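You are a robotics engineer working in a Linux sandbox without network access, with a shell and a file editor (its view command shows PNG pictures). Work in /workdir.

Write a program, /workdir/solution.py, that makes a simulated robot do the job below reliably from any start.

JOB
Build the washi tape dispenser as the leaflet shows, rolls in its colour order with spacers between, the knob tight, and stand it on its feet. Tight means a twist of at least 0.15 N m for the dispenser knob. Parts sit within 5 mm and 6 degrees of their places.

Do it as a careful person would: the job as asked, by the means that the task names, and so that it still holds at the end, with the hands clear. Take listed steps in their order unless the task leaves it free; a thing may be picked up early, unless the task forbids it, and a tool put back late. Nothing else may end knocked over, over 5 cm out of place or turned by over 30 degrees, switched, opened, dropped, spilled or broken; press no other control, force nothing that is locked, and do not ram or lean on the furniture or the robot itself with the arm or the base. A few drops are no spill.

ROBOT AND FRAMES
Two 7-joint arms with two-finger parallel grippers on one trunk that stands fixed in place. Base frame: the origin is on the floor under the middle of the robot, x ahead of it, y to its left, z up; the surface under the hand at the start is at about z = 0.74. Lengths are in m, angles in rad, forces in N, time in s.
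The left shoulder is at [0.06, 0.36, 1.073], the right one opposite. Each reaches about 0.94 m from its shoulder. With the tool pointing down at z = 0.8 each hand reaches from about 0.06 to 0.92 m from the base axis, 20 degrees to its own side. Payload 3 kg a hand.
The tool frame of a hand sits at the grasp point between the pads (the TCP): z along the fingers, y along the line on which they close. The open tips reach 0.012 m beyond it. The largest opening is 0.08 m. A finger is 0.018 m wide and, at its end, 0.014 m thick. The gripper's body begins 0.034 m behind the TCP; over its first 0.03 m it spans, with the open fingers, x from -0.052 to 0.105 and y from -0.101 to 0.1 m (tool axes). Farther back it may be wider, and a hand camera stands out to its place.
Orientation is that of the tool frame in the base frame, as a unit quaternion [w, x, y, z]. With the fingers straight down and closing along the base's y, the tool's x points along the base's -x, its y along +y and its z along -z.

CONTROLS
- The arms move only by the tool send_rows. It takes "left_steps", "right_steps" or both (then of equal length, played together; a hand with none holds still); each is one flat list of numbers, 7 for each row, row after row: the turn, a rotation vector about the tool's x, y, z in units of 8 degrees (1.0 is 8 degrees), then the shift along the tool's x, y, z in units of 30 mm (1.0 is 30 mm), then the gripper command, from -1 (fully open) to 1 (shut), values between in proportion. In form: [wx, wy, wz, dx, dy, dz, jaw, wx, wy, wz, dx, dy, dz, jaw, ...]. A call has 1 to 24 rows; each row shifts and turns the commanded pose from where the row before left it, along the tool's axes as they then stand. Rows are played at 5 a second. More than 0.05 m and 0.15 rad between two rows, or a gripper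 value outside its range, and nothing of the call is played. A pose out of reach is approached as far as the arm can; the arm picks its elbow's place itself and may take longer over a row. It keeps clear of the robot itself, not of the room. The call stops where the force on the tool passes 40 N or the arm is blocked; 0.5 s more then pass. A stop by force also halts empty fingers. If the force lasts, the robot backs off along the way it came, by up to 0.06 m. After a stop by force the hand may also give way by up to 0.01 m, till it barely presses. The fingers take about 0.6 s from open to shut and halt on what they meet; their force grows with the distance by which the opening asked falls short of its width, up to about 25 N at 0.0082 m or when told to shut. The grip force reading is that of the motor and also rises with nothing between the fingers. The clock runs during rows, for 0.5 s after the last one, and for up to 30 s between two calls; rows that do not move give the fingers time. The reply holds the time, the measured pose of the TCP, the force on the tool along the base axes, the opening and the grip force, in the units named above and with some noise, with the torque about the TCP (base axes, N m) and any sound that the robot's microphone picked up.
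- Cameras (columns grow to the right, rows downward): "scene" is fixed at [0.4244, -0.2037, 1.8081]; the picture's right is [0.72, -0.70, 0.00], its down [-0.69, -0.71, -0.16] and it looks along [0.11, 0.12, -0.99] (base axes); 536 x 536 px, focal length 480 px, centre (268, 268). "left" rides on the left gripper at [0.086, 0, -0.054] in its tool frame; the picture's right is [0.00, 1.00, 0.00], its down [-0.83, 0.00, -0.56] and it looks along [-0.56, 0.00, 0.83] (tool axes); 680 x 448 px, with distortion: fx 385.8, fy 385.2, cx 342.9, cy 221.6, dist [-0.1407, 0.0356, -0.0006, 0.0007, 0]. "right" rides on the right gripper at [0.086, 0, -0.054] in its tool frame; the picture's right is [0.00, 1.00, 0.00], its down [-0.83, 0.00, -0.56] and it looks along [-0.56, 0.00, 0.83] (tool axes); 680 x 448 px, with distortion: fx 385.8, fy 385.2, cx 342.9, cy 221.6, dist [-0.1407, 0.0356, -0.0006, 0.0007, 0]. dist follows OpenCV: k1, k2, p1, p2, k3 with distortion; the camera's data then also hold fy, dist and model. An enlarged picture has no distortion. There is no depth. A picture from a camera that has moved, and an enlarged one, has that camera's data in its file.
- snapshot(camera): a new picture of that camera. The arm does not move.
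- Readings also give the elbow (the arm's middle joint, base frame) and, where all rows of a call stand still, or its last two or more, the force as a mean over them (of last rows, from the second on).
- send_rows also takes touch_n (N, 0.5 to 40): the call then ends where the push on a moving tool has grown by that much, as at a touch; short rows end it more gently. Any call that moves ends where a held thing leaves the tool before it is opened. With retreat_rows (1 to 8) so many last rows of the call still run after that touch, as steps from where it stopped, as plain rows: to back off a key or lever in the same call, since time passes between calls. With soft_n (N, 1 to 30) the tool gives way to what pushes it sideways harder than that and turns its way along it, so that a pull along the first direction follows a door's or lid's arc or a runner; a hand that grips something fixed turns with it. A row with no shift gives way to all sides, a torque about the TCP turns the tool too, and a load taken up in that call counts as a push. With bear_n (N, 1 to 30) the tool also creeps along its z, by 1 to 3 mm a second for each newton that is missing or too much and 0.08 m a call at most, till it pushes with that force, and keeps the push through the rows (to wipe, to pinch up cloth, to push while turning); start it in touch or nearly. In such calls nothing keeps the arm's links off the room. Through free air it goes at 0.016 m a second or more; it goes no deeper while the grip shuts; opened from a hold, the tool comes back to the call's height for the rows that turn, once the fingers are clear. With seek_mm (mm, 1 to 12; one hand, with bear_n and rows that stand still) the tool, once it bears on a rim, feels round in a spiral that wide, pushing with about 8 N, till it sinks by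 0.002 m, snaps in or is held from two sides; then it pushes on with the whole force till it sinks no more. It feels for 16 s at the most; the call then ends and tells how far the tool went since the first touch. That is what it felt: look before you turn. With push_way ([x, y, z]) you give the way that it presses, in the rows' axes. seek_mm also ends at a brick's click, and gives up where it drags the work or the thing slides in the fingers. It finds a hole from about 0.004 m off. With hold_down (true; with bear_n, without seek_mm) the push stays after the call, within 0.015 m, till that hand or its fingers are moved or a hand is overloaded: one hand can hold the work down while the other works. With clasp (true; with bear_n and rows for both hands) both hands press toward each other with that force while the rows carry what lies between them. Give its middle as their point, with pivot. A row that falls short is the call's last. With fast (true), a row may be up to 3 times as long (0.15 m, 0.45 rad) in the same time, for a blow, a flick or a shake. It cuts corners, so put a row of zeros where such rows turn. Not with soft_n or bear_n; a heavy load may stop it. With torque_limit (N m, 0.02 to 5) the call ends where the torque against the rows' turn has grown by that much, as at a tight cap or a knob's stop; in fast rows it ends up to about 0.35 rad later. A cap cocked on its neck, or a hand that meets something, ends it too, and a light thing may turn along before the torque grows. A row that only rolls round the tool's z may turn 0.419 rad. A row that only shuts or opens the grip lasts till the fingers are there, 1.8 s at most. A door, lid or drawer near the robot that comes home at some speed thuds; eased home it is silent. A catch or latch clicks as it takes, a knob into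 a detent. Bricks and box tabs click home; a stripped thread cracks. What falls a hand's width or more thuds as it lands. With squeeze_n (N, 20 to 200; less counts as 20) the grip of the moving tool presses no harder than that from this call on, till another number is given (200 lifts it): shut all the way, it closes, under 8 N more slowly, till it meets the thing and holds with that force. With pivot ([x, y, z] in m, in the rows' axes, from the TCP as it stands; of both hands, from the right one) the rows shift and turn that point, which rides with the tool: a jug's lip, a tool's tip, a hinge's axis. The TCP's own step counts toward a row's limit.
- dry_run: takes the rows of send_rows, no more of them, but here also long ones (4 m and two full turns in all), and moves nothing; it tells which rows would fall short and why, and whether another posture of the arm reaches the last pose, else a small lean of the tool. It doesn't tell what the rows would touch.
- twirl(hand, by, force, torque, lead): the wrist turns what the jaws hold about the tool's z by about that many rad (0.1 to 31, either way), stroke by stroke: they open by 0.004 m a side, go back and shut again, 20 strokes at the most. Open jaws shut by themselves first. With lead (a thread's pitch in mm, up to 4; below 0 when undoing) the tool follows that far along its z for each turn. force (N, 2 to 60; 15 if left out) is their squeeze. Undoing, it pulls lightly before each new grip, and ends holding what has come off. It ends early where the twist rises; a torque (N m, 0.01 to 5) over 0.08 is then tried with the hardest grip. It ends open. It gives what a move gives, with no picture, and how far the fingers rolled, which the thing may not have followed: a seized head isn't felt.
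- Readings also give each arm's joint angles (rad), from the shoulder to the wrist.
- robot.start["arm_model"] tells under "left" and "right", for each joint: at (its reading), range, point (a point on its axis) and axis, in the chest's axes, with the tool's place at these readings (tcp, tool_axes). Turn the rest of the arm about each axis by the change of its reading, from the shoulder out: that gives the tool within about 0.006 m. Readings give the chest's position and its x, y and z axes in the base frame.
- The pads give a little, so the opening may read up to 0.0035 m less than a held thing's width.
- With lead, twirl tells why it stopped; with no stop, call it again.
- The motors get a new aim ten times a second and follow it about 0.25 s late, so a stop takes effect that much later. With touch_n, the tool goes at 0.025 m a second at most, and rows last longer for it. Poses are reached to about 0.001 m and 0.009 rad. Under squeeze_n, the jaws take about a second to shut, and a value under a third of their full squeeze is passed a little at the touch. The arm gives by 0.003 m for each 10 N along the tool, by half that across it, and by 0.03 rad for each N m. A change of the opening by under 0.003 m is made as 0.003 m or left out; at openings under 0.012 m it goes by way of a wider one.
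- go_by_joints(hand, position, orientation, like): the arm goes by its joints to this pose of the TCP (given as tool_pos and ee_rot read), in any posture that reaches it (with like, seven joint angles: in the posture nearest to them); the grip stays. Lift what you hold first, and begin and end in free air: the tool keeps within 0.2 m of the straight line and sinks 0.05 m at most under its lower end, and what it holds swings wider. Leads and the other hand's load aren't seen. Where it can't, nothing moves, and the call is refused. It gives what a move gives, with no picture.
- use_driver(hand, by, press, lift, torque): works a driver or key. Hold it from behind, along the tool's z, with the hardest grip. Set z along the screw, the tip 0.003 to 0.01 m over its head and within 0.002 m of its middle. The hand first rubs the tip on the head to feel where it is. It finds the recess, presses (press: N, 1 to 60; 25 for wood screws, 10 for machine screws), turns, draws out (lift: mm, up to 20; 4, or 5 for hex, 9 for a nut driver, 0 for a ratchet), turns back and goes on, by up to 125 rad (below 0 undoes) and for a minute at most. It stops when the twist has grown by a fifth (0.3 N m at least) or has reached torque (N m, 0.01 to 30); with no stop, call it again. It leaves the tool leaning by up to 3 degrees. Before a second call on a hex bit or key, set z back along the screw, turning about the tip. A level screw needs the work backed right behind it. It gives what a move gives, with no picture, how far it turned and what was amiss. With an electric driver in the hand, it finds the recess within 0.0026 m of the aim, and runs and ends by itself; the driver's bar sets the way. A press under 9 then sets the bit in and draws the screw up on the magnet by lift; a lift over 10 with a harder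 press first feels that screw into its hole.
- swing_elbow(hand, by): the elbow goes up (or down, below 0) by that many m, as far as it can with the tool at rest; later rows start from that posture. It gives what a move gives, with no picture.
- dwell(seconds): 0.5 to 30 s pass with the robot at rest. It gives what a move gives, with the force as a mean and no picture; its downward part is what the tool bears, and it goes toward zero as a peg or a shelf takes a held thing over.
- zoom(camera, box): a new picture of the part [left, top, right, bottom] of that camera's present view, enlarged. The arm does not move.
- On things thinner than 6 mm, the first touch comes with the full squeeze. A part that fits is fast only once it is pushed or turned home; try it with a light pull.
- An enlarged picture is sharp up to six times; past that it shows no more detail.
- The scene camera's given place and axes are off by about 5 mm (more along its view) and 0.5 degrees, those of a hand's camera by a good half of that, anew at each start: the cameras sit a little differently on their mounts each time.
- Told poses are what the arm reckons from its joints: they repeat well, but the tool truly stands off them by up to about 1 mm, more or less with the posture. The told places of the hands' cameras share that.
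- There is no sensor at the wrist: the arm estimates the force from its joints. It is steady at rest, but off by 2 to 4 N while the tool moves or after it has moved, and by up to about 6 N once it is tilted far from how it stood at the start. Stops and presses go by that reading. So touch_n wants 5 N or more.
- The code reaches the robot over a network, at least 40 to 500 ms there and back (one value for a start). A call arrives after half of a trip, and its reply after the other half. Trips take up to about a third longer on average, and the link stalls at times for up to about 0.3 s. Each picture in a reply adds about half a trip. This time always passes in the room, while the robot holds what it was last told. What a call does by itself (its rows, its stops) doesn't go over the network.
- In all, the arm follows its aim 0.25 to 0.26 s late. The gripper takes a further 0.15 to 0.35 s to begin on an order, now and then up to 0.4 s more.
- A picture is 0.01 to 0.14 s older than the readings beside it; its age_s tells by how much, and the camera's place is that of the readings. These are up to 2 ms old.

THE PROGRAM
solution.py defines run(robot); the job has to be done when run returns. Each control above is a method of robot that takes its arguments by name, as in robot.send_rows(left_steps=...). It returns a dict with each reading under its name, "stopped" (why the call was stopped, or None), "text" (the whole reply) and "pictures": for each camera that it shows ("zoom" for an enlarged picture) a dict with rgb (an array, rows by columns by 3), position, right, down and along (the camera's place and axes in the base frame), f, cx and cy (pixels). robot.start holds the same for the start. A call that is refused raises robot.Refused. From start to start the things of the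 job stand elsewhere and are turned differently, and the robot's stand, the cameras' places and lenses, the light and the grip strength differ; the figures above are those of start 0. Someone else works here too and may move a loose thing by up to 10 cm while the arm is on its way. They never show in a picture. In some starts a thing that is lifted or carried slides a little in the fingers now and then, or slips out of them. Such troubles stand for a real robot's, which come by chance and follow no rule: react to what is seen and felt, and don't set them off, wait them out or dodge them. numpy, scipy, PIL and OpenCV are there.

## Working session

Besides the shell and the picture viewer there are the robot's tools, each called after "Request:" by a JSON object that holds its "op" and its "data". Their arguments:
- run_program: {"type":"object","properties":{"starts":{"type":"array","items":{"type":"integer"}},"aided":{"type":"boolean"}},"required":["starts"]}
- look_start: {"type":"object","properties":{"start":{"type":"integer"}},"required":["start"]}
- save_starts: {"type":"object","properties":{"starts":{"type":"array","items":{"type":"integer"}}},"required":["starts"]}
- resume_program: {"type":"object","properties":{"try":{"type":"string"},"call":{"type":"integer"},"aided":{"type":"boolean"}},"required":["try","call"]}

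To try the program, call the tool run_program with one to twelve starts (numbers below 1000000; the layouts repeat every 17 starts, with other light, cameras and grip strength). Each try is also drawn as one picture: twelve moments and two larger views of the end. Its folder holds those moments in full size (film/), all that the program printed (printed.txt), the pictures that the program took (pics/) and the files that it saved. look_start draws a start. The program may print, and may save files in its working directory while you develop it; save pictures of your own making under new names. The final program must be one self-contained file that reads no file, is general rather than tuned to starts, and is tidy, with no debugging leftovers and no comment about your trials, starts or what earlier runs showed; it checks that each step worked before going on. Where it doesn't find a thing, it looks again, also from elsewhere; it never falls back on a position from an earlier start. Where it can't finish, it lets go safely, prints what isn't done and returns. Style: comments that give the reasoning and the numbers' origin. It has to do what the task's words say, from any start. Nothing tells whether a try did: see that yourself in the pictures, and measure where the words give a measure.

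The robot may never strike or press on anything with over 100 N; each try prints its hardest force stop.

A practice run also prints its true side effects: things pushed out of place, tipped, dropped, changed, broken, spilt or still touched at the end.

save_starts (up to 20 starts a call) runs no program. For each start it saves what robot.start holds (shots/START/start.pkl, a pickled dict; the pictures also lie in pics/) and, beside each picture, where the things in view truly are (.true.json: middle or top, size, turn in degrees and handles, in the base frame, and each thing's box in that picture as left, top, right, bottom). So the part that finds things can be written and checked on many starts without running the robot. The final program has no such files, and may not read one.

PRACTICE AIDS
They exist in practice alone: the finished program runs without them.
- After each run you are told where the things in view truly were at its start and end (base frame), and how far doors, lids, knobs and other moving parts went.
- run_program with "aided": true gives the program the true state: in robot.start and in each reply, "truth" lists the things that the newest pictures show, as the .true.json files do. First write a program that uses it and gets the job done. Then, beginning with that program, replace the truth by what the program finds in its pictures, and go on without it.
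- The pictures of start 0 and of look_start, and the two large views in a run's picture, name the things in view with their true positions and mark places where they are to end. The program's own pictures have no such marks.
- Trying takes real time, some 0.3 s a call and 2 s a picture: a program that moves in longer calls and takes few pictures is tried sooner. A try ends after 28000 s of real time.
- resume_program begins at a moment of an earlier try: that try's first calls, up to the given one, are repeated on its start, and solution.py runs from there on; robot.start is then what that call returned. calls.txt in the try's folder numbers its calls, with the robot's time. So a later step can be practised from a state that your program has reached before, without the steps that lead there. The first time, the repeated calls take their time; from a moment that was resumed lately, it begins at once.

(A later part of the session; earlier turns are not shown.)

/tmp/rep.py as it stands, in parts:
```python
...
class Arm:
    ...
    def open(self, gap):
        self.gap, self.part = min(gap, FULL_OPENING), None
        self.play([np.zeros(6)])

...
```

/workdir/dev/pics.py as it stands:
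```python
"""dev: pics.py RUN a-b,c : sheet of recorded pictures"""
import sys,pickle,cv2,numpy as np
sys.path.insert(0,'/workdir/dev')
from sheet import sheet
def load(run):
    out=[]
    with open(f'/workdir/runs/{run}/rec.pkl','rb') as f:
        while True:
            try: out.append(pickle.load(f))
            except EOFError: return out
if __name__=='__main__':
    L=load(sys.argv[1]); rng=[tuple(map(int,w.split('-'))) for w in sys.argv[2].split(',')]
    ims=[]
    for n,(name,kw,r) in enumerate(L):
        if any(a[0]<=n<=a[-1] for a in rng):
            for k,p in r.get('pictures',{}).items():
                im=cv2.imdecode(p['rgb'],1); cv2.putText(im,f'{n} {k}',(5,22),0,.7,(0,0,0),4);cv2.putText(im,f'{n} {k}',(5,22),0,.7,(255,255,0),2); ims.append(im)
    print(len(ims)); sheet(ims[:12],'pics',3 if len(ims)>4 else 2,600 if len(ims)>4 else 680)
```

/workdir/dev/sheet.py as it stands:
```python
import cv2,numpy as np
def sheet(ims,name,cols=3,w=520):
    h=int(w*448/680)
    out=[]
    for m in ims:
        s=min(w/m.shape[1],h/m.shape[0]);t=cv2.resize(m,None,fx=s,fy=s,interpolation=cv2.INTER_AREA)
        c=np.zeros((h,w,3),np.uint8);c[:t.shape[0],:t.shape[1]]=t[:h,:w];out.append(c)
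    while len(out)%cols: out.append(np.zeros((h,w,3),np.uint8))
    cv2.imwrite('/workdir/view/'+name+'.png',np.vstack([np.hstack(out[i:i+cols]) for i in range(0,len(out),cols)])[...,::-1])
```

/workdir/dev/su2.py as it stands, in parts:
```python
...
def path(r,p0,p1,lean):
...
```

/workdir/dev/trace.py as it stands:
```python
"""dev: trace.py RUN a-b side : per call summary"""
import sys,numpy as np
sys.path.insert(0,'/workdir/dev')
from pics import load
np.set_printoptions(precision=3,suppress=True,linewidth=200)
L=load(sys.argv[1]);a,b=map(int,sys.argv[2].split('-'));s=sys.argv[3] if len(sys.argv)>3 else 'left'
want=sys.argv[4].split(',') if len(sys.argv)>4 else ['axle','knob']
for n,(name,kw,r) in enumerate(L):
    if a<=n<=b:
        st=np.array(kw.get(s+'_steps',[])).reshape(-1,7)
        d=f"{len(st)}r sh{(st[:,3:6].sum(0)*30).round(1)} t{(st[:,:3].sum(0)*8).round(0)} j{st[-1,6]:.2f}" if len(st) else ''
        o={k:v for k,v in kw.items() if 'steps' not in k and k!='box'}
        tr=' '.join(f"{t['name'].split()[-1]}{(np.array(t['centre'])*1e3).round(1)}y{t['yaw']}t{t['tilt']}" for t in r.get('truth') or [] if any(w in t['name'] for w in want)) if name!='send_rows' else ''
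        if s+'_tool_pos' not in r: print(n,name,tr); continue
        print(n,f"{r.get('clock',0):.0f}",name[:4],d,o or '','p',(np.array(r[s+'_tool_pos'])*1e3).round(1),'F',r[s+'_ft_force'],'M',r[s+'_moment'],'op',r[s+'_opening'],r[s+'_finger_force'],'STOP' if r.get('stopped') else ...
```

```bash
cd /workdir; grep -h '!' runs/01[234]_*/log.txt | sed 's/^ *! [0-9]* //; s/[0-9][0-9.]*/N/g' | sort | uniq -c | sort -rn | cut -c1-700 | head -20; python dev/trace.py 014_start16 305-326 left none | cut -c1-200; grep '!' runs/014_start16/log.txt | head -5; python - <<'EOF'
import sys
sys.path.insert(0,'dev')
from pics import load
L=load('014_start16')
print(L[0][2]['arm_model']['left']['range'],L[0][2]['arm_model']['right']['range'])
for n in range(300,326):
    if 'left_joint angles' in L[n][2]: print(n,L[n][2]['left_joint angles'],L[n][2]['left_ee_rot'],L[n][2]['stopped'])
EOF
```

```text
     39 ['left hand out of reach, approached as far as the arm can: row N (row N: joint N at its end (N is at the shoulder); short by N m and N rad)']
     14 ['stopped in row N (left hand): the torque grew by the amount asked; the commanded pose is now the measured one']
     13 ['left hand out of reach, approached as far as the arm can: row N (row N: joint N, N at its end (N is at the shoulder); short by N m and N rad)']
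     11 ["stopped in row N (right hand): the force on the tool changed by as much as was asked; the commanded pose now lies on the row's line, as far along as the tool got"]
      4 ['heard: thud']
      3 ["stopped in row N (left hand): the force on the tool changed by as much as was asked; the commanded pose now lies on the row's line, as far along as the tool got"]
      1 ['stopped in row N (left hand): the held thing left the tool; the commanded pose is now the measured one']
      1 ["left hand out of reach, approached as far as the arm can: row N (row N: the arm would meet the robot's body; short by N m and N rad)"]
305 488 send 1r sh[  0.   -0.  -14.3] t[0. 0. 0.] j1.00  p [595.4 106.9 885.2] F [0.3, 0.0, 0.8] M [-0.05, 0.1, 0.02] op 0.0288 40.3  
306 490 send 1r sh[0. 0. 0.] t[0. 0. 0.] j-0.05  p [595.4 106.9 885.2] F [0.4, 0.4, 0.5] M [-0.07, 0.07, 0.09] op 0.0418 0.1  
307 snapshot 
308 493 send 24r sh[  4.2  -4.6 -55.2] t[  0.   0. 146.] j-0.05  p [595.8 106.  933.6] F [-0.1, 1.8, -1.2] M [-0.18, 0.12, 0.05] op 0.0418 0.1  
309 494 send 6r sh[-1.9 -1.5 -2.3] t[ 0.  0. 44.] j-0.05  p [595.6 105.5 933.3] F [0.0, 2.1, -1.1] M [-0.21, 0.16, 0.04] op 0.0418 0.1  
310 494 send 22r sh[ 1.1 -6.9 -9. ] t[  0.   0. 163.] j-0.05  p [595.6 105.5 933.3] F [-0.1, 2.1, -1.2] M [-0.21, 0.13, 0.03] op 0.0418 0.1  
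311 snapshot 
312 496 send 2r sh[10.3  0.8 34. ] t[ 0. -0. -0.] j-0.25  p [592.9  94.9 899.2] F [0.3, 0.7, 0.2] M [-0.15, 0.12, 0.06] op 0.0497 0.0  
313 498 send 5r sh[-0.  -0.  23.5] t[-0.  0.  0.] j-0.25 {'touch_n': 10.0} p [593.3  95.2 876.5] F [1.6, 0.9, 1.2] M [-0.09, 0.29, 0.1] op 0.0497 0.0  
314 500 send 1r sh[0. 0. 0.] t[0. 0. 0.] j1.00 {'squeeze_n': 20} p [593.4  95.  876.6] F [1.7, 0.7, 1.7] M [-0.1, 0.29, 0.11] op 0.0288 21.0  
315 504 send 19r sh[-11.8   4.3  -3. ] t[  -0.    0. -110.] j1.00  p [579.6 102.  879.2] F [-0.4, -0.4, -1.8] M [0.16, -0.02, -0.05] op 0.0288 20.4  
316 505 send 1r sh[0. 0. 3.] t[-0. -0. -0.] j1.00 {'touch_n': 10.0} p [579.7 101.4 876.9] F [0.9, -0.5, 0.2] M [0.07, 0.1, 0.0] op 0.0288 20.4  
317 506 send 1r sh[0. 0. 0.] t[0. 0. 0.] j-0.25  p [579.8 101.4 876.8] F [1.1, 0.2, 3.4] M [-0.07, 0.11, 0.06] op 0.0497 0.3  
318 509 send 11r sh[ 19.3  -4.5 -57.5] t[-0.  0. 56.] j-0.25  p [600.9 102.6 934.3] F [0.2, 1.9, -0.7] M [-0.21, 0.11, 0.1] op 0.0497 0.0  
319 511 send 22r sh[ 7.6  5.1 -8. ] t[  0.  -0. 163.] j-0.25  p [596.2 100.1 936.7] F [0.9, 0.1, -0.6] M [-0.1, 0.2, 0.06] op 0.0497 0.0  
320 snapshot 
321 515 send 11r sh[ 69.6 343.6 -10. ] t[  0.  -0. -37.] j-0.25  p [262.3 -24.2 947. ] F [2.0, -0.5, -0.4] M [0.14, 0.24, 0.07] op 0.0497 0.0  
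322 518 send 17r sh[-481.5  -96.    -3.1] t[  0.   0. 109.] j-0.25  p [403.5 189.8 948.4] F [0.8, 2.4, -1.1] M [-0.26, 0.18, 0.06] op 0.0497 0.2  
323 520 send   p [403.1 189.6 948.4] F [1.1, 3.2, -1.4] M [-0.35, 0.19, 0.07] op 0.0497 0.1  
324 snapshot 
325 534 send   p [403.1 189.  948.4] F [1.7, 2.6, -2.2] M [-0.31, 0.25, 0.03] op 0.0497 0.1  
326 534 send 11r sh[ -40.6 -351.1   10. ] t[-0. -0. 38.] j-0.25  p [407.8 184.9 948.6] F [0.9, 0.6, 0.0] M [-0.1, 0.15, -0.07] op 0.0497 0.0  
   ! 308 ['left hand out of reach, approached as far as the arm can: row 8 (row 8: joint 7 at its end (1 is at the shoulder); short by 0.001 m and 0.122 rad)']
   ! 309 ['left hand out of reach, approached as far as the arm can: row 1 (row 1: joint 7 at its end (1 is at the shoulder); short by 0.001 m and 0.122 rad)']
   ! 310 ['left hand out of reach, approached as far as the arm can: row 1 (row 1: joint 7 at its end (1 is at the shoulder); short by 0.001 m and 0.122 rad)']
   ! 319 ['left hand out of reach, approached as far as the arm can: row 8 (row 8: joint 7 at its end (1 is at the shoulder); short by 0.001 m and 0.087 rad)']
   ! 322 ['left hand out of reach, approached as far as the arm can: row 8 (row 8: joint 2, 7 at its end (1 is at the shoulder); short by 0.014 m and 0.052 rad)']
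[[-2.86234, 2.86234], [-1.72788, 1.72788], [-2.86234, 2.86234], [0.10472, 3.03687], [-2.86234, 2.86234], [-0.57596, 3.12414], [-3.64774, 2.07694]] [[-2.86234, 2.86234], [-1.72788, 1.72788], [-2.86234, 2.86234], [0.10472, 3.03687], [-2.86234, 2.86234], [-0.57596, 3.12414], [-3.64774, 2.07694]]
301 [-0.328, 0.548, 0.803, 2.033, -0.552, 0.794, -2.784] [0.0, 0.975, -0.222, -0.003] None
302 [-0.326, 0.546, 0.801, 2.033, -0.559, 0.791, -2.782] [-0.002, 0.975, -0.223, 0.0] None
303 [-0.323, 0.552, 0.796, 2.03, -0.567, 0.78, -2.779] [-0.001, 0.975, -0.224, 0.004] None
304 [-0.435, 0.635, 0.927, 2.014, -0.691, 0.834, -3.485] [0.0, 0.816, -0.579, 0.004] None
305 [-0.445, 0.627, 0.937, 2.021, -0.682, 0.845, -3.499] [0.001, 0.813, -0.582, -0.002] None
306 [-0.445, 0.627, 0.937, 2.021, -0.682, 0.845, -3.499] [0.001, 0.813, -0.582, -0.002] None
308 [-0.744, 1.541, 1.698, 1.934, -1.497, 1.677, -3.646] [0.0, -0.659, 0.752, -0.001] None
309 [-0.74, 1.538, 1.696, 1.934, -1.497, 1.677, -3.644] [0.001, -0.659, 0.752, 0.0] None
310 [-0.74, 1.539, 1.696, 1.934, -1.497, 1.677, -3.644] [0.001, -0.659, 0.752, 0.0] None
312 [-0.728, 1.445, 1.574, 1.939, -1.454, 1.531, -3.634] [0.002, -0.659, 0.752, 0.0] None
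313 [-0.726, 1.457, 1.532, 1.943, -1.48, 1.496, -3.634] [0.001, -0.659, 0.752, 0.0] None
314 [-0.726, 1.457, 1.532, 1.941, -1.48, 1.494, -3.634] [0.0, -0.659, 0.752, 0.0] None
315 [-0.764, 1.4, 1.513, 2.002, -1.44, 1.447, -1.696] [0.0, 0.994, 0.111, 0.001] None
316 [-0.761, 1.401, 1.51, 2.0, -1.443, 1.445, -1.698] [0.0, 0.994, 0.11, 0.001] None
317 [-0.761, 1.4, 1.508, 1.998, -1.442, 1.443, -1.689] [0.0, 0.993, 0.114, 0.001] None
318 [-0.737, 1.41, 1.627, 1.911, -1.398, 1.567, -2.712] [0.002, 0.93, -0.366, -0.001] None
319 [-0.717, 1.58, 1.726, 1.916, -1.524, 1.723, -3.646] [-0.001, -0.657, 0.754, 0.001] None
321 [-0.522, 1.363, 1.751, 2.466, -1.299, 1.527, -2.253] [-0.003, 0.861, -0.508, -0.002] None
322 [-1.203, 1.721, 1.826, 2.608, -1.424, 1.831, -3.644] [0.0, -0.579, 0.816, 0.002] None
323 [-1.201, 1.719, 1.826, 2.608, -1.424, 1.833, -3.641] [0.0, -0.579, 0.816, 0.002] None
325 [-1.201, 1.717, 1.826, 2.608, -1.424, 1.831, -3.641] [0.0, -0.579, 0.816, 0.002] None
```

```bash
cd /workdir; python - <<'EOF'
import sys,numpy as np
sys.path.insert(0,'dev')
from pics import load
np.set_printoptions(precision=2,suppress=True,linewidth=200)
for run in ('014_start16','014_start0'):
  L=load(run);print(run)
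  for n,(name,kw,r) in enumerate(L):
    for s in('left','right'):
        st=np.array(kw.get(s+'_steps',[])).reshape(-1,7)
        if len(st) and ('squeeze_n' in kw or (n>240 and len(st)>=12)): print(n,s,np.array(r[s+'_joint angles']),np.array(r[s+'_elbow']),np.array(r[s+'_tool_pos']))
EOF
```

```text
014_start16
34 left [ 0.36  0.68 -0.05  1.66  0.04  0.8   0.7 ] [0.31 0.27 1.27] [0.71 0.15 0.85]
44 left [-0.01  0.67 -0.01  2.    0.01  0.47 -0.01] [0.32 0.36 1.27] [0.66 0.37 0.76]
57 right [ 0.48  0.62  0.02  2.08 -0.02  0.44 -0.34] [ 0.28 -0.24  1.28] [ 0.57 -0.08  0.76]
70 left [-0.06  0.52 -0.08  2.31  0.11  0.31  0.79] [0.29 0.38 1.31] [0.57 0.44 0.76]
83 right [ 0.47  0.77 -0.02  1.78  0.03  0.59 -0.37] [ 0.31 -0.24  1.24] [ 0.65 -0.08  0.76]
96 left [ 0.04  0.7   0.07  1.94 -0.1   0.51 -0.46] [0.33 0.34 1.26] [0.67 0.29 0.76]
109 right [ 0.49  0.56 -0.1   2.2   0.14  0.38 -0.1 ] [ 0.27 -0.25  1.3 ] [ 0.57 -0.16  0.76]
122 left [ 0.1   0.56  0.04  2.24 -0.07  0.35 -0.3 ] [0.3  0.33 1.3 ] [0.59 0.28 0.76]
137 right [ 0.47  0.71 -0.14  1.92  0.18  0.53 -0.11] [ 0.3  -0.25  1.26] [ 0.65 -0.16  0.76]
150 left [-0.14  0.66 -0.01  2.01  0.01  0.47 -0.88] [0.32 0.4  1.27] [0.65 0.45 0.76]
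163 right [ 0.41  0.52 -0.14  2.29  0.22  0.34 -0.68] [ 0.27 -0.28  1.31] [ 0.56 -0.24  0.76]
176 left [ 0.04  0.53 -0.03  2.29  0.07  0.32 -0.05] [0.29 0.35 1.31] [0.58 0.36 0.76]
188 left [-0.04  0.65 -0.07  1.7   0.06  0.79 -0.04] [0.32 0.38 1.27] [0.73 0.43 0.86]
210 right [ 0.65  0.94 -0.43  1.54  0.5   0.78  1.59] [ 0.32 -0.21  1.2 ] [ 0.73 -0.16  0.77]
228 left [ 0.07  0.86 -0.03  1.61  0.03  0.67 -0.02] [0.35 0.34 1.22] [0.74 0.34 0.76]
246 left [ 0.52  0.41 -0.08  2.02  0.05  0.71  1.33] [0.24 0.27 1.33] [0.61 0.11 0.88]
248 left [-0.29  0.56  0.76  1.99 -0.55  0.79 -3.17] [0.29 0.37 1.31] [0.61 0.1  0.88]
252 left [ 0.44  0.41 -0.01  2.02  0.01  0.71  1.04] [0.24 0.27 1.33] [0.61 0.1  0.88]
253 left [ 0.44  0.41 -0.    2.02  0.    0.71  1.03] [0.24 0.27 1.33] [0.61 0.1  0.88]
255 left [-0.34  0.59  0.82  1.99 -0.6   0.81 -3.47] [0.29 0.38 1.3 ] [0.61 0.1  0.88]
259 left [ 0.44  0.41 -0.    2.02 -0.    0.71  1.02] [0.24 0.27 1.33] [0.6  0.1  0.88]
260 left [ 0.44  0.41 -0.    2.02 -0.01  0.71  1.01] [0.24 0.27 1.33] [0.6  0.1  0.88]
262 left [-0.36  0.6   0.84  1.99 -0.62  0.82 -3.48] [0.29 0.38 1.3 ] [0.61 0.1  0.88]
266 left [ 0.43  0.41  0.02  2.03 -0.02  0.71  1.01] [0.24 0.28 1.33] [0.6  0.1  0.88]
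267 left [ 0.42  0.41  0.02  2.03 -0.02  0.7   1.  ] [0.24 0.28 1.33] [0.6  0.1  0.88]
269 left [-0.37  0.61  0.86  1.99 -0.63  0.83 -3.49] [0.29 0.38 1.3 ] [0.6  0.1  0.88]
273 left [ 0.41  0.41  0.04  2.03 -0.02  0.7   1.  ] [0.24 0.28 1.33] [0.6  0.1  0.88]
274 left [ 0.4   0.4   0.04  2.04 -0.02  0.7   0.98] [0.24 0.28 1.33] [0.6  0.1  0.88]
276 left [-0.38  0.61  0.87  2.   -0.64  0.83 -3.49] [0.29 0.39 1.3 ] [0.6  0.1  0.88]
280 left [ 0.4   0.4   0.04  2.04 -0.03  0.7   1.  ] [0.24 0.28 1.33] [0.6  0.1  0.88]
281 left [ 0.4   0.4   0.04  2.04 -0.03  0.7   1.  ] [0.24 0.28 1.33] [0.6  0.1  0.89]
283 left [-0.39  0.62  0.88  2.   -0.64  0.83 -3.49] [0.29 0.39 1.3 ] [0.6  0.1  0.89]
287 left [ 0.39  0.4   0.05  2.05 -0.04  0.7   1.01] [0.24 0.28 1.33] [0.6  0.11 0.89]
288 left [ 0.39  0.4   0.05  2.04 -0.04  0.7   1.  ] [0.24 0.28 1.33] [0.6  0.1  0.89]
290 left [-0.41  0.62  0.9   2.   -0.67  0.83 -3.48] [0.29 0.39 1.3 ] [0.6  0.1  0.88]
294 left [ 0.37  0.39  0.07  2.05 -0.04  0.7   0.99] [0.24 0.28 1.33] [0.6  0.11 0.89]
295 left [ 0.37  0.39  0.08  2.05 -0.04  0.7   0.99] [0.24 0.28 1.33] [0.6  0.11 0.89]
297 left [-0.43  0.63  0.93  2.01 -0.69  0.84 -3.49] [0.29 0.39 1.3 ] [0.6  0.1  0.88]
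302 left [-0.33  0.55  0.8   2.03 -0.56  0.79 -2.78] [0.28 0.37 1.31] [0.6  0.11 0.88]
304 left [-0.43  0.64  0.93  2.01 -0.69  0.83 -3.48] [0.29 0.4  1.3 ] [0.6  0.1  0.88]
308 left [-0.74  1.54  1.7   1.93 -1.5   1.68 -3.65] [0.35 0.51 1.09] [0.6  0.11 0.93]
310 left [-0.74  1.54  1.7   1.93 -1.5   1.68 -3.64] [0.35 0.51 1.09] [0.6  0.11 0.93]
314 left [-0.73  1.46  1.53  1.94 -1.48  1.49 -3.63] [0.35 0.51 1.11] [0.59 0.1  0.88]
315 left [-0.76  1.4   1.51  2.   -1.44  1.45 -1.7 ] [0.34 0.52 1.12] [0.58 0.1  0.88]
319 left [-0.72  1.58  1.73  1.92 -1.52  1.72 -3.65] [0.35 0.51 1.08] [0.6  0.1  0.94]
322 left [-1.2   1.72  1.83  2.61 -1.42  1.83 -3.64] [0.25 0.63 1.05] [0.4  0.19 0.95]
327 left [-1.18  1.72  1.82  2.59 -1.43  1.84 -3.64] [0.26 0.62 1.05] [0.41 0.18 0.95]
331 left [-1.21  1.62  1.65  2.63 -1.53  1.66 -3.64] [0.25 0.63 1.06] [0.4  0.18 0.89]
335 left [-1.17  1.72  1.83  2.59 -1.44  1.84 -3.64] [0.26 0.62 1.05] [0.41 0.18 0.95]
339 left [-1.21  1.57  1.65  2.62 -1.51  1.62 -3.64] [0.25 0.63 1.08] [0.4  0.18 0.89]
343 left [-1.17  1.71  1.82  2.59 -1.44  1.83 -3.64] [0.26 0.62 1.05] [0.41 0.18 0.95]
347 left [-1.2   1.58  1.64  2.62 -1.52  1.62 -3.64] [0.25 0.62 1.08] [0.41 0.17 0.89]
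351 left [-1.37  1.72  1.84  2.8  -1.37  1.81 -3.65] [0.2  0.65 1.05] [0.35 0.21 0.95]
014_start0
35 right [ 0.29  1.08  0.13  0.94 -0.13  1.12 -0.35] [ 0.36 -0.26  1.15] [ 0.8  -0.08  0.85]
46 left [ 0.17  0.89  0.09  1.56 -0.11  0.7   0.06] [0.35 0.3  1.21] [0.73 0.19 0.76]
59 right [ 0.1   0.75  0.01  1.83 -0.02  0.56 -0.69] [ 0.33 -0.33  1.25] [ 0.69 -0.29  0.76]
72 left [ 0.15  0.68 -0.01  1.97  0.01  0.49  0.86] [0.32 0.32 1.27] [0.66 0.27 0.76]
85 right [ 0.16  0.59 -0.02  2.15  0.03  0.4  -0.72] [ 0.3  -0.32  1.29] [ 0.61 -0.29  0.76]
98 left [ 0.18  0.95  0.22  1.46 -0.26  0.76 -0.39] [0.36 0.29 1.19] [0.73 0.11 0.76]
111 right [ 0.14  0.74 -0.15  1.85  0.19  0.56 -0.12] [ 0.33 -0.34  1.25] [ 0.69 -0.37  0.76]
124 left [ 0.23  0.76  0.17  1.83 -0.21  0.58 -0.23] [0.33 0.28 1.25] [0.65 0.11 0.76]
137 right [ 0.17  0.59 -0.15  2.16  0.22  0.4  -0.15] [ 0.3  -0.33  1.29] [ 0.61 -0.37  0.76]
150 left [ 0.04  0.87  0.11  1.6  -0.14  0.68 -0.62] [0.35 0.34 1.21] [0.74 0.27 0.76]
163 right [ 0.13  0.61 -0.26  2.14  0.35  0.43  0.45] [ 0.31 -0.35  1.28] [ 0.61 -0.45  0.76]
177 left [ 0.21  0.7   0.06  1.93 -0.07  0.51  0.04] [0.32 0.3  1.26] [0.65 0.19 0.76]
189 left [ 0.14  0.98  0.05  1.11 -0.04  1.06  0.01] [0.37 0.31 1.18] [0.82 0.23 0.86]
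211 right [ 0.28  0.97 -0.36  1.44  0.42  0.8   1.34] [ 0.36 -0.3   1.19] [ 0.77 -0.37  0.77]
228 left [ 0.26  1.23  0.06  0.91 -0.07  1.01  0.02] [0.37 0.27 1.1 ] [0.81 0.14 0.76]
247 left [ 0.67  0.74 -0.07  1.46  0.06  0.94  1.31] [0.28 0.2  1.25] [ 0.65 -0.05  0.88]
249 left [ 0.06  0.92  0.75  1.42 -0.67  1.07 -3.2 ] [0.34 0.29 1.22] [ 0.65 -0.05  0.88]
253 left [ 0.63  0.74 -0.03  1.46  0.02  0.94  1.05] [0.28 0.2  1.25] [ 0.65 -0.05  0.88]
254 left [ 0.63  0.74 -0.03  1.47  0.02  0.94  1.04] [0.28 0.2  1.25] [ 0.65 -0.05  0.88]
256 left [ 0.04  0.93  0.79  1.43 -0.7   1.07 -3.48] [0.35 0.29 1.22] [ 0.65 -0.05  0.88]
260 left [ 0.62  0.73 -0.01  1.48  0.    0.93  1.04] [0.28 0.2  1.25] [ 0.65 -0.05  0.88]
261 left [ 0.62  0.73 -0.01  1.48  0.    0.93  1.03] [0.28 0.2  1.25] [ 0.65 -0.05  0.88]
263 left [ 0.02  0.93  0.81  1.44 -0.72  1.08 -3.49] [0.35 0.29 1.21] [ 0.65 -0.05  0.88]
267 left [ 0.61  0.73 -0.    1.48  0.    0.93  1.03] [0.28 0.2  1.25] [ 0.65 -0.05  0.88]
268 left [ 0.61  0.73 -0.    1.48  0.    0.93  1.03] [0.28 0.2  1.25] [ 0.65 -0.05  0.88]
270 left [ 0.01  0.93  0.81  1.45 -0.72  1.07 -3.49] [0.35 0.3  1.22] [ 0.65 -0.05  0.88]
274 left [ 0.6   0.72  0.    1.49 -0.01  0.93  1.03] [0.28 0.21 1.25] [ 0.65 -0.05  0.88]
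275 left [ 0.6   0.73  0.01  1.49 -0.01  0.93  1.03] [0.28 0.21 1.25] [ 0.65 -0.05  0.88]
278 left [ 0.01  0.93  0.81  1.45 -0.73  1.07 -3.5 ] [0.35 0.3  1.22] [ 0.65 -0.05  0.88]
282 left [ 0.6   0.72  0.01  1.49 -0.    0.93  1.03] [0.28 0.21 1.25] [ 0.65 -0.05  0.88]
283 left [ 0.6   0.72  0.01  1.49 -0.01  0.93  1.03] [0.28 0.21 1.25] [ 0.65 -0.05  0.88]
286 left [-0.01  0.94  0.84  1.45 -0.75  1.09 -3.48] [0.35 0.3  1.21] [ 0.65 -0.05  0.88]
290 left [ 0.59  0.72  0.01  1.5  -0.01  0.92  1.03] [0.28 0.21 1.26] [ 0.65 -0.05  0.88]
291 left [ 0.59  0.72  0.01  1.5  -0.01  0.92  1.02] [0.28 0.21 1.26] [ 0.65 -0.05  0.88]
294 left [-0.01  0.94  0.84  1.46 -0.75  1.08 -3.49] [0.35 0.3  1.21] [ 0.65 -0.05  0.88]
298 left [ 0.58  0.71  0.04  1.51 -0.03  0.92  1.04] [0.28 0.21 1.26] [ 0.65 -0.04  0.88]
299 left [ 0.57  0.71  0.04  1.51 -0.03  0.92  1.03] [0.28 0.21 1.26] [ 0.65 -0.04  0.88]
301 left [-0.03  0.94  0.86  1.47 -0.76  1.09 -3.48] [0.35 0.31 1.22] [ 0.65 -0.04  0.88]
306 left [ 0.04  0.87  0.74  1.49 -0.65  1.04 -2.77] [0.34 0.29 1.23] [ 0.65 -0.04  0.88]
310 left [-0.02  0.95  0.84  1.46 -0.76  1.07 -3.5 ] [0.35 0.3  1.21] [ 0.65 -0.05  0.88]
314 left [-0.2   0.38  0.57  1.98 -0.27  0.86 -1.43] [0.25 0.35 1.34] [0.63 0.16 0.94]
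315 left [-0.16  0.2   0.28  2.15 -0.08  0.81  0.06] [0.2  0.36 1.37] [0.62 0.3  0.95]
317 left [ 0.18  0.73  0.57  1.46 -0.42  1.08 -0.86] [0.31 0.27 1.26] [ 0.64 -0.05  0.94]
321 left [ 0.18  0.79  0.54  1.5  -0.45  0.97 -0.85] [0.32 0.27 1.24] [ 0.65 -0.04  0.88]
322 left [ 0.48  0.74  0.16  1.47 -0.14  0.94  1.18] [0.3  0.22 1.25] [ 0.65 -0.05  0.89]
325 left [ 0.36  0.73  0.35  1.38 -0.26  1.07  0.13] [0.3  0.24 1.26] [ 0.66 -0.06  0.94]
329 left [-0.49  1.13  1.12  1.75 -0.07  0.6  -1.48] [0.36 0.43 1.18] [ 0.65 -0.02  0.91]
331 left [-0.4   1.17  1.09  1.71 -0.08  0.55 -1.47] [0.37 0.41 1.16] [ 0.65 -0.05  0.88]
332 left [ 0.61  0.93  0.28  1.54 -1.25  0.87 -1.03] [0.29 0.17 1.2 ] [ 0.59 -0.12  0.77]
336 left [ 0.    0.2   0.11  2.14 -0.03  0.81  0.03] [0.2  0.35 1.37] [0.62 0.3  0.95]
```

```bash
cd /workdir; python dev/trace.py 014_start8 236-243 left knob | cut -c1-150;python dev/trace.py 014_start7 204-210 left none | cut -c1-150; python dev/trace.py 014_start7 226-232 right none | cut -c1-150;  python dev/trace.py 014_start7 256-262 left none | cut -c1-150; grep -h -B1 -A1 'correct err' runs/014_*/log.txt | awk '/measure_held/{m=1} /correct/{if(m)print; m=0} /see_axle/{m=0}' | sed 's/.*err//' | tr '\n' ' '; python - <<'EOF'
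import json,glob
t=json.load(open(glob.glob('/workdir/shots/15/pics/*scene.true.json')[0]))
t=t if isinstance(t,list) else t.get('things',t)
for x in t: print(x['name'],x['centre'],x['size'],x['yaw'])
EOF
```

```text
236 383 send 3r sh[30.9 -0.1 31.8] t[-0. -0.  0.] j1.00  p [644.  -51.5 895.1] F [1.0, -1.0, 0.1] M [0.04, 0.04, 0.13] op 0.0291 17.0  
237 zoom knob[644. -52. 889.]y-112.0t0
238 384 send 1r sh[ 0.1 -0.1 -0. ] t[ 0. -0. -0.] j1.00  p [643.7 -51.8 894.9] F [1.0, -0.7, -0.5] M [0.07, 0.09, 0.16] op 0.0291 16.9  
239 385 send 1r sh[-0.  -0.5 -0.4] t[0. 0. 0.] j1.00  p [643.7 -51.8 894.9] F [1.0, -0.6, -0.5] M [0.06, 0.1, 0.15] op 0.0291 16.8  
240 386 send 1r sh[-0.  -0.5 -0.4] t[0. 0. 0.] j1.00  p [643.2 -52.9 895.8] F [2.4, 0.5, -0.5] M [0.04, 0.23, 0.02] op 0.0291 17.0  
241 387 send 1r sh[0.2 0.7 0.5] t[0. 0. 0.] j1.00  p [643.  -51.3 894.4] F [1.5, 0.3, -1.4] M [0.15, -0.02, 0.06] op 0.0291 17.1  
242 388 send 6r sh[ 0. -0.  8.] t[0. 0. 0.] j1.00 {'touch_n': 10.0} p [643.1 -51.8 890.5] F [-0.7, 1.4, 5.0] M [0.0, -0.11, 0.07] op 0.0291 17.0  
243 392 send 16r sh[-31.5 259.7  93.1] t[ -0.   0. -21.] j1.00  p [787.7 168.5 795.2] F [0.4, 0.0, -0.1] M [0.06, -0.09, 0.09] op 0.0291 17.3  
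204 328 send 1r sh[-0.6 -0.4 19.8] t[0. 0. 0.] j1.00  p [632.  -11.4 861.2] F [-1.3, -0.1, 1.0] M [-0.11, -0.21, -0.06] op 0.0125 20.4  
205 zoom 
206 329 send 1r sh[-0.2 -0.   0.1] t[0. 0. 0.] j1.00  p [631.9 -11.6 860.8] F [-1.1, -0.3, 0.5] M [-0.11, -0.19, -0.07] op 0.0125 21.2  
207 330 send 1r sh[2.  0.3 0.5] t[0. 0. 0.] j1.00  p [630.6 -11.7 859.7] F [-1.0, -0.7, 1.4] M [0.03, -0.14, -0.05] op 0.0125 21.3  
208 331 send 1r sh[ 0.7  0.3 -0.6] t[0. 0. 0.] j1.00  p [630.  -11.  860.8] F [-0.4, -1.3, 1.0] M [0.06, -0.1, -0.02] op 0.0125 21.2  
209 332 send 1r sh[ 0.1 -0.4  0.5] t[0. 0. 0.] j1.00  p [629.3 -11.8 860.6] F [0.1, -1.8, 1.5] M [0.07, -0.03, -0.02] op 0.0125 21.0  
210 333 send 6r sh[-0. -0. 11.] t[0. 0. 0.] j1.00 {'touch_n': 10.0} p [629.3 -11.9 849.3] F [-0.3, -1.7, 1.3] M [0.19, 0.02, 0.16] op 0.0125 21.1  
226 356 send 1r sh[-3.5 -0.2 -1.3] t[-1.  2.  0.] j1.00  p [672.2 -10.3 897.3] F [-0.7, -4.0, 0.2] M [0.52, 0.04, -0.03] op 0.0545 20.0  
227 zoom 
228 357 send 1r sh[-0.  -0.   0.1] t[-0. -0. -0.] j1.00  p [672.3 -10.5 897.6] F [-0.7, -4.3, -0.2] M [0.54, 0.05, -0.05] op 0.0545 19.9  
229 357 send 1r sh[-0.8 -0.3  0. ] t[0. 0. 0.] j1.00  p [673.7 -10.8 897. ] F [-0.9, -3.3, 0.1] M [0.38, 0.01, 0.02] op 0.0545 19.8  
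230 358 send 1r sh[ 0.6 -0.2 -0.5] t[0. 0. 0.] j1.00  p [673.  -11.6 898.8] F [-0.1, -2.5, -0.4] M [0.52, -0.06, -0.29] op 0.0545 20.0  
231 359 send 1r sh[-0.   0.6  1.3] t[0. 0. 0.] j1.00  p [673.9 -11.  896.4] F [-0.3, -2.5, 0.7] M [0.39, -0.1, -0.05] op 0.0545 19.9  
232 362 send 12r sh[-0.8 -0.1 22. ] t[0. 0. 0.] j1.00 {'touch_n': 10.0} p [674.  -10.6 874.9] F [-0.1, -0.8, 1.0] M [0.36, -0.12, -0.13] op 0.0545 20.
256 399 send 3r sh[30.  -0.2 32.6] t[ 0. -0.  0.] j1.00  p [674.4  -7.2 894. ] F [0.6, -1.2, 0.3] M [0.17, 0.0, 0.04] op 0.029 21.2  
257 zoom 
258 400 send 1r sh[-0.  -0.2  0.1] t[-0. -0.  0.] j1.00  p [674.4  -7.1 893.6] F [0.8, -1.1, 0.6] M [0.15, 0.02, 0.06] op 0.029 20.8  
259 401 send 1r sh[-0.2 -0.7 -0.3] t[0. 0. 0.] j1.00  p [674.2  -8.5 893.6] F [1.8, -0.7, 1.2] M [0.08, 0.31, -0.01] op 0.029 20.4  
260 402 send 1r sh[ 0.4  0.6 -0.3] t[0. 0. 0.] j1.00  p [674.1  -7.1 894.6] F [0.4, -0.7, 0.7] M [0.05, -0.07, -0.04] op 0.029 21.3  
261 403 send 1r sh[-0.4 -0.5  0.7] t[0. 0. 0.] j1.00  p [674.1  -8.6 893.5] F [0.7, 0.0, 0.7] M [0.04, 0.1, 0.08] op 0.029 21.0  
262 404 send 6r sh[ 0.1 -0.   8. ] t[0. 0. 0.] j1.00 {'touch_n': 10.0} p [674.3  -8.1 885.5] F [-0.4, -1.1, 0.0] M [0.06, -0.07, 0.07] op 0.029 21.1  
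 [-0.25 -0.29  0.37]  [-0.02  0.31 -0.26]  [-0.17 -0.91 -0.17]  [-0.13  0.02 -0.37]  [ 0.81 -0.21 -0.64]  [-0.14  0.61 -0.58]  [-0.68  0.5   0.43]  [ 0.35 -0.13  0.62]  [-0.14  0.2   0.19]  [ 0.44  0.07 -0.04]  [ 0.63 -0.25  0.34]  [ 0.29 -0.03  0.11]  [ 0.38 -0.2  -0.15]  [-0.28  0.11 -0.55]  [ 0.46  0.08 -0.11]  [-0.11 -0.17 -0.2 ]  [0.11 0.08 0.6 ]  [ 0.05 -0.31 -0.34]  [-0.45  0.17 -0.02]  [-0.26  0.21  0.56]  [-0.27  0.1  -0.09]  [ 0.02  0.2  -0.26]  [-0.17 -0.27 -0.55]  [-0.11 -0.17 -1.01]  [-0.61 -0.38  0.3 ]  [ 0.79 -0.05 -1.15]  [-0.11 -0.82 -0.42]  [ 0.02  0.12 -0.33]  [0.39 0.25 0.2 ]  [-0.44  0.94 -0.94]  [ 0.07 -0.13 -0.44] dispenser axle [0.735, 0.135, 0.808] [0.056, 0.089, 0.136] 148.0
pink washi roll [0.767, 0.371, 0.751] [0.043, 0.043, 0.015] -92.0
spacer disc [0.714, -0.087, 0.753] [0.05, 0.05, 0.003] -93.0
orange washi roll [0.69, 0.454, 0.751] [0.043, 0.043, 0.015] -92.0
spacer disc [0.71, -0.167, 0.753] [0.05, 0.05, 0.003] -93.0
yellow washi roll [0.764, 0.291, 0.751] [0.043, 0.043, 0.015] -92.0
spacer disc [0.706, -0.247, 0.753] [0.05, 0.05, 0.003] -93.0
green washi roll [0.684, 0.294, 0.751] [0.043, 0.043, 0.015] -92.0
spacer disc [0.794, -0.091, 0.753] [0.05, 0.05, 0.003] -93.0
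blue washi roll [0.77, 0.451, 0.751] [0.043, 0.043, 0.015] -92.0
spacer disc [0.79, -0.171, 0.753] [0.05, 0.05, 0.003] -93.0
purple washi roll [0.687, 0.374, 0.751] [0.043, 0.043, 0.015] -92.0
tape rail [0.851, 0.418, 0.809] [0.013, 0.013, 0.123] -92.0
dispenser side [0.872, -0.17, 0.756] [0.056, 0.089, 0.009] 177.0
dispenser knob [0.848, 0.323, 0.753] [0.03, 0.03, 0.018] -92.0
grey tape tray [0.769, 0.371, 0.757] [0.27, 0.27, 0.034] -92.0
```

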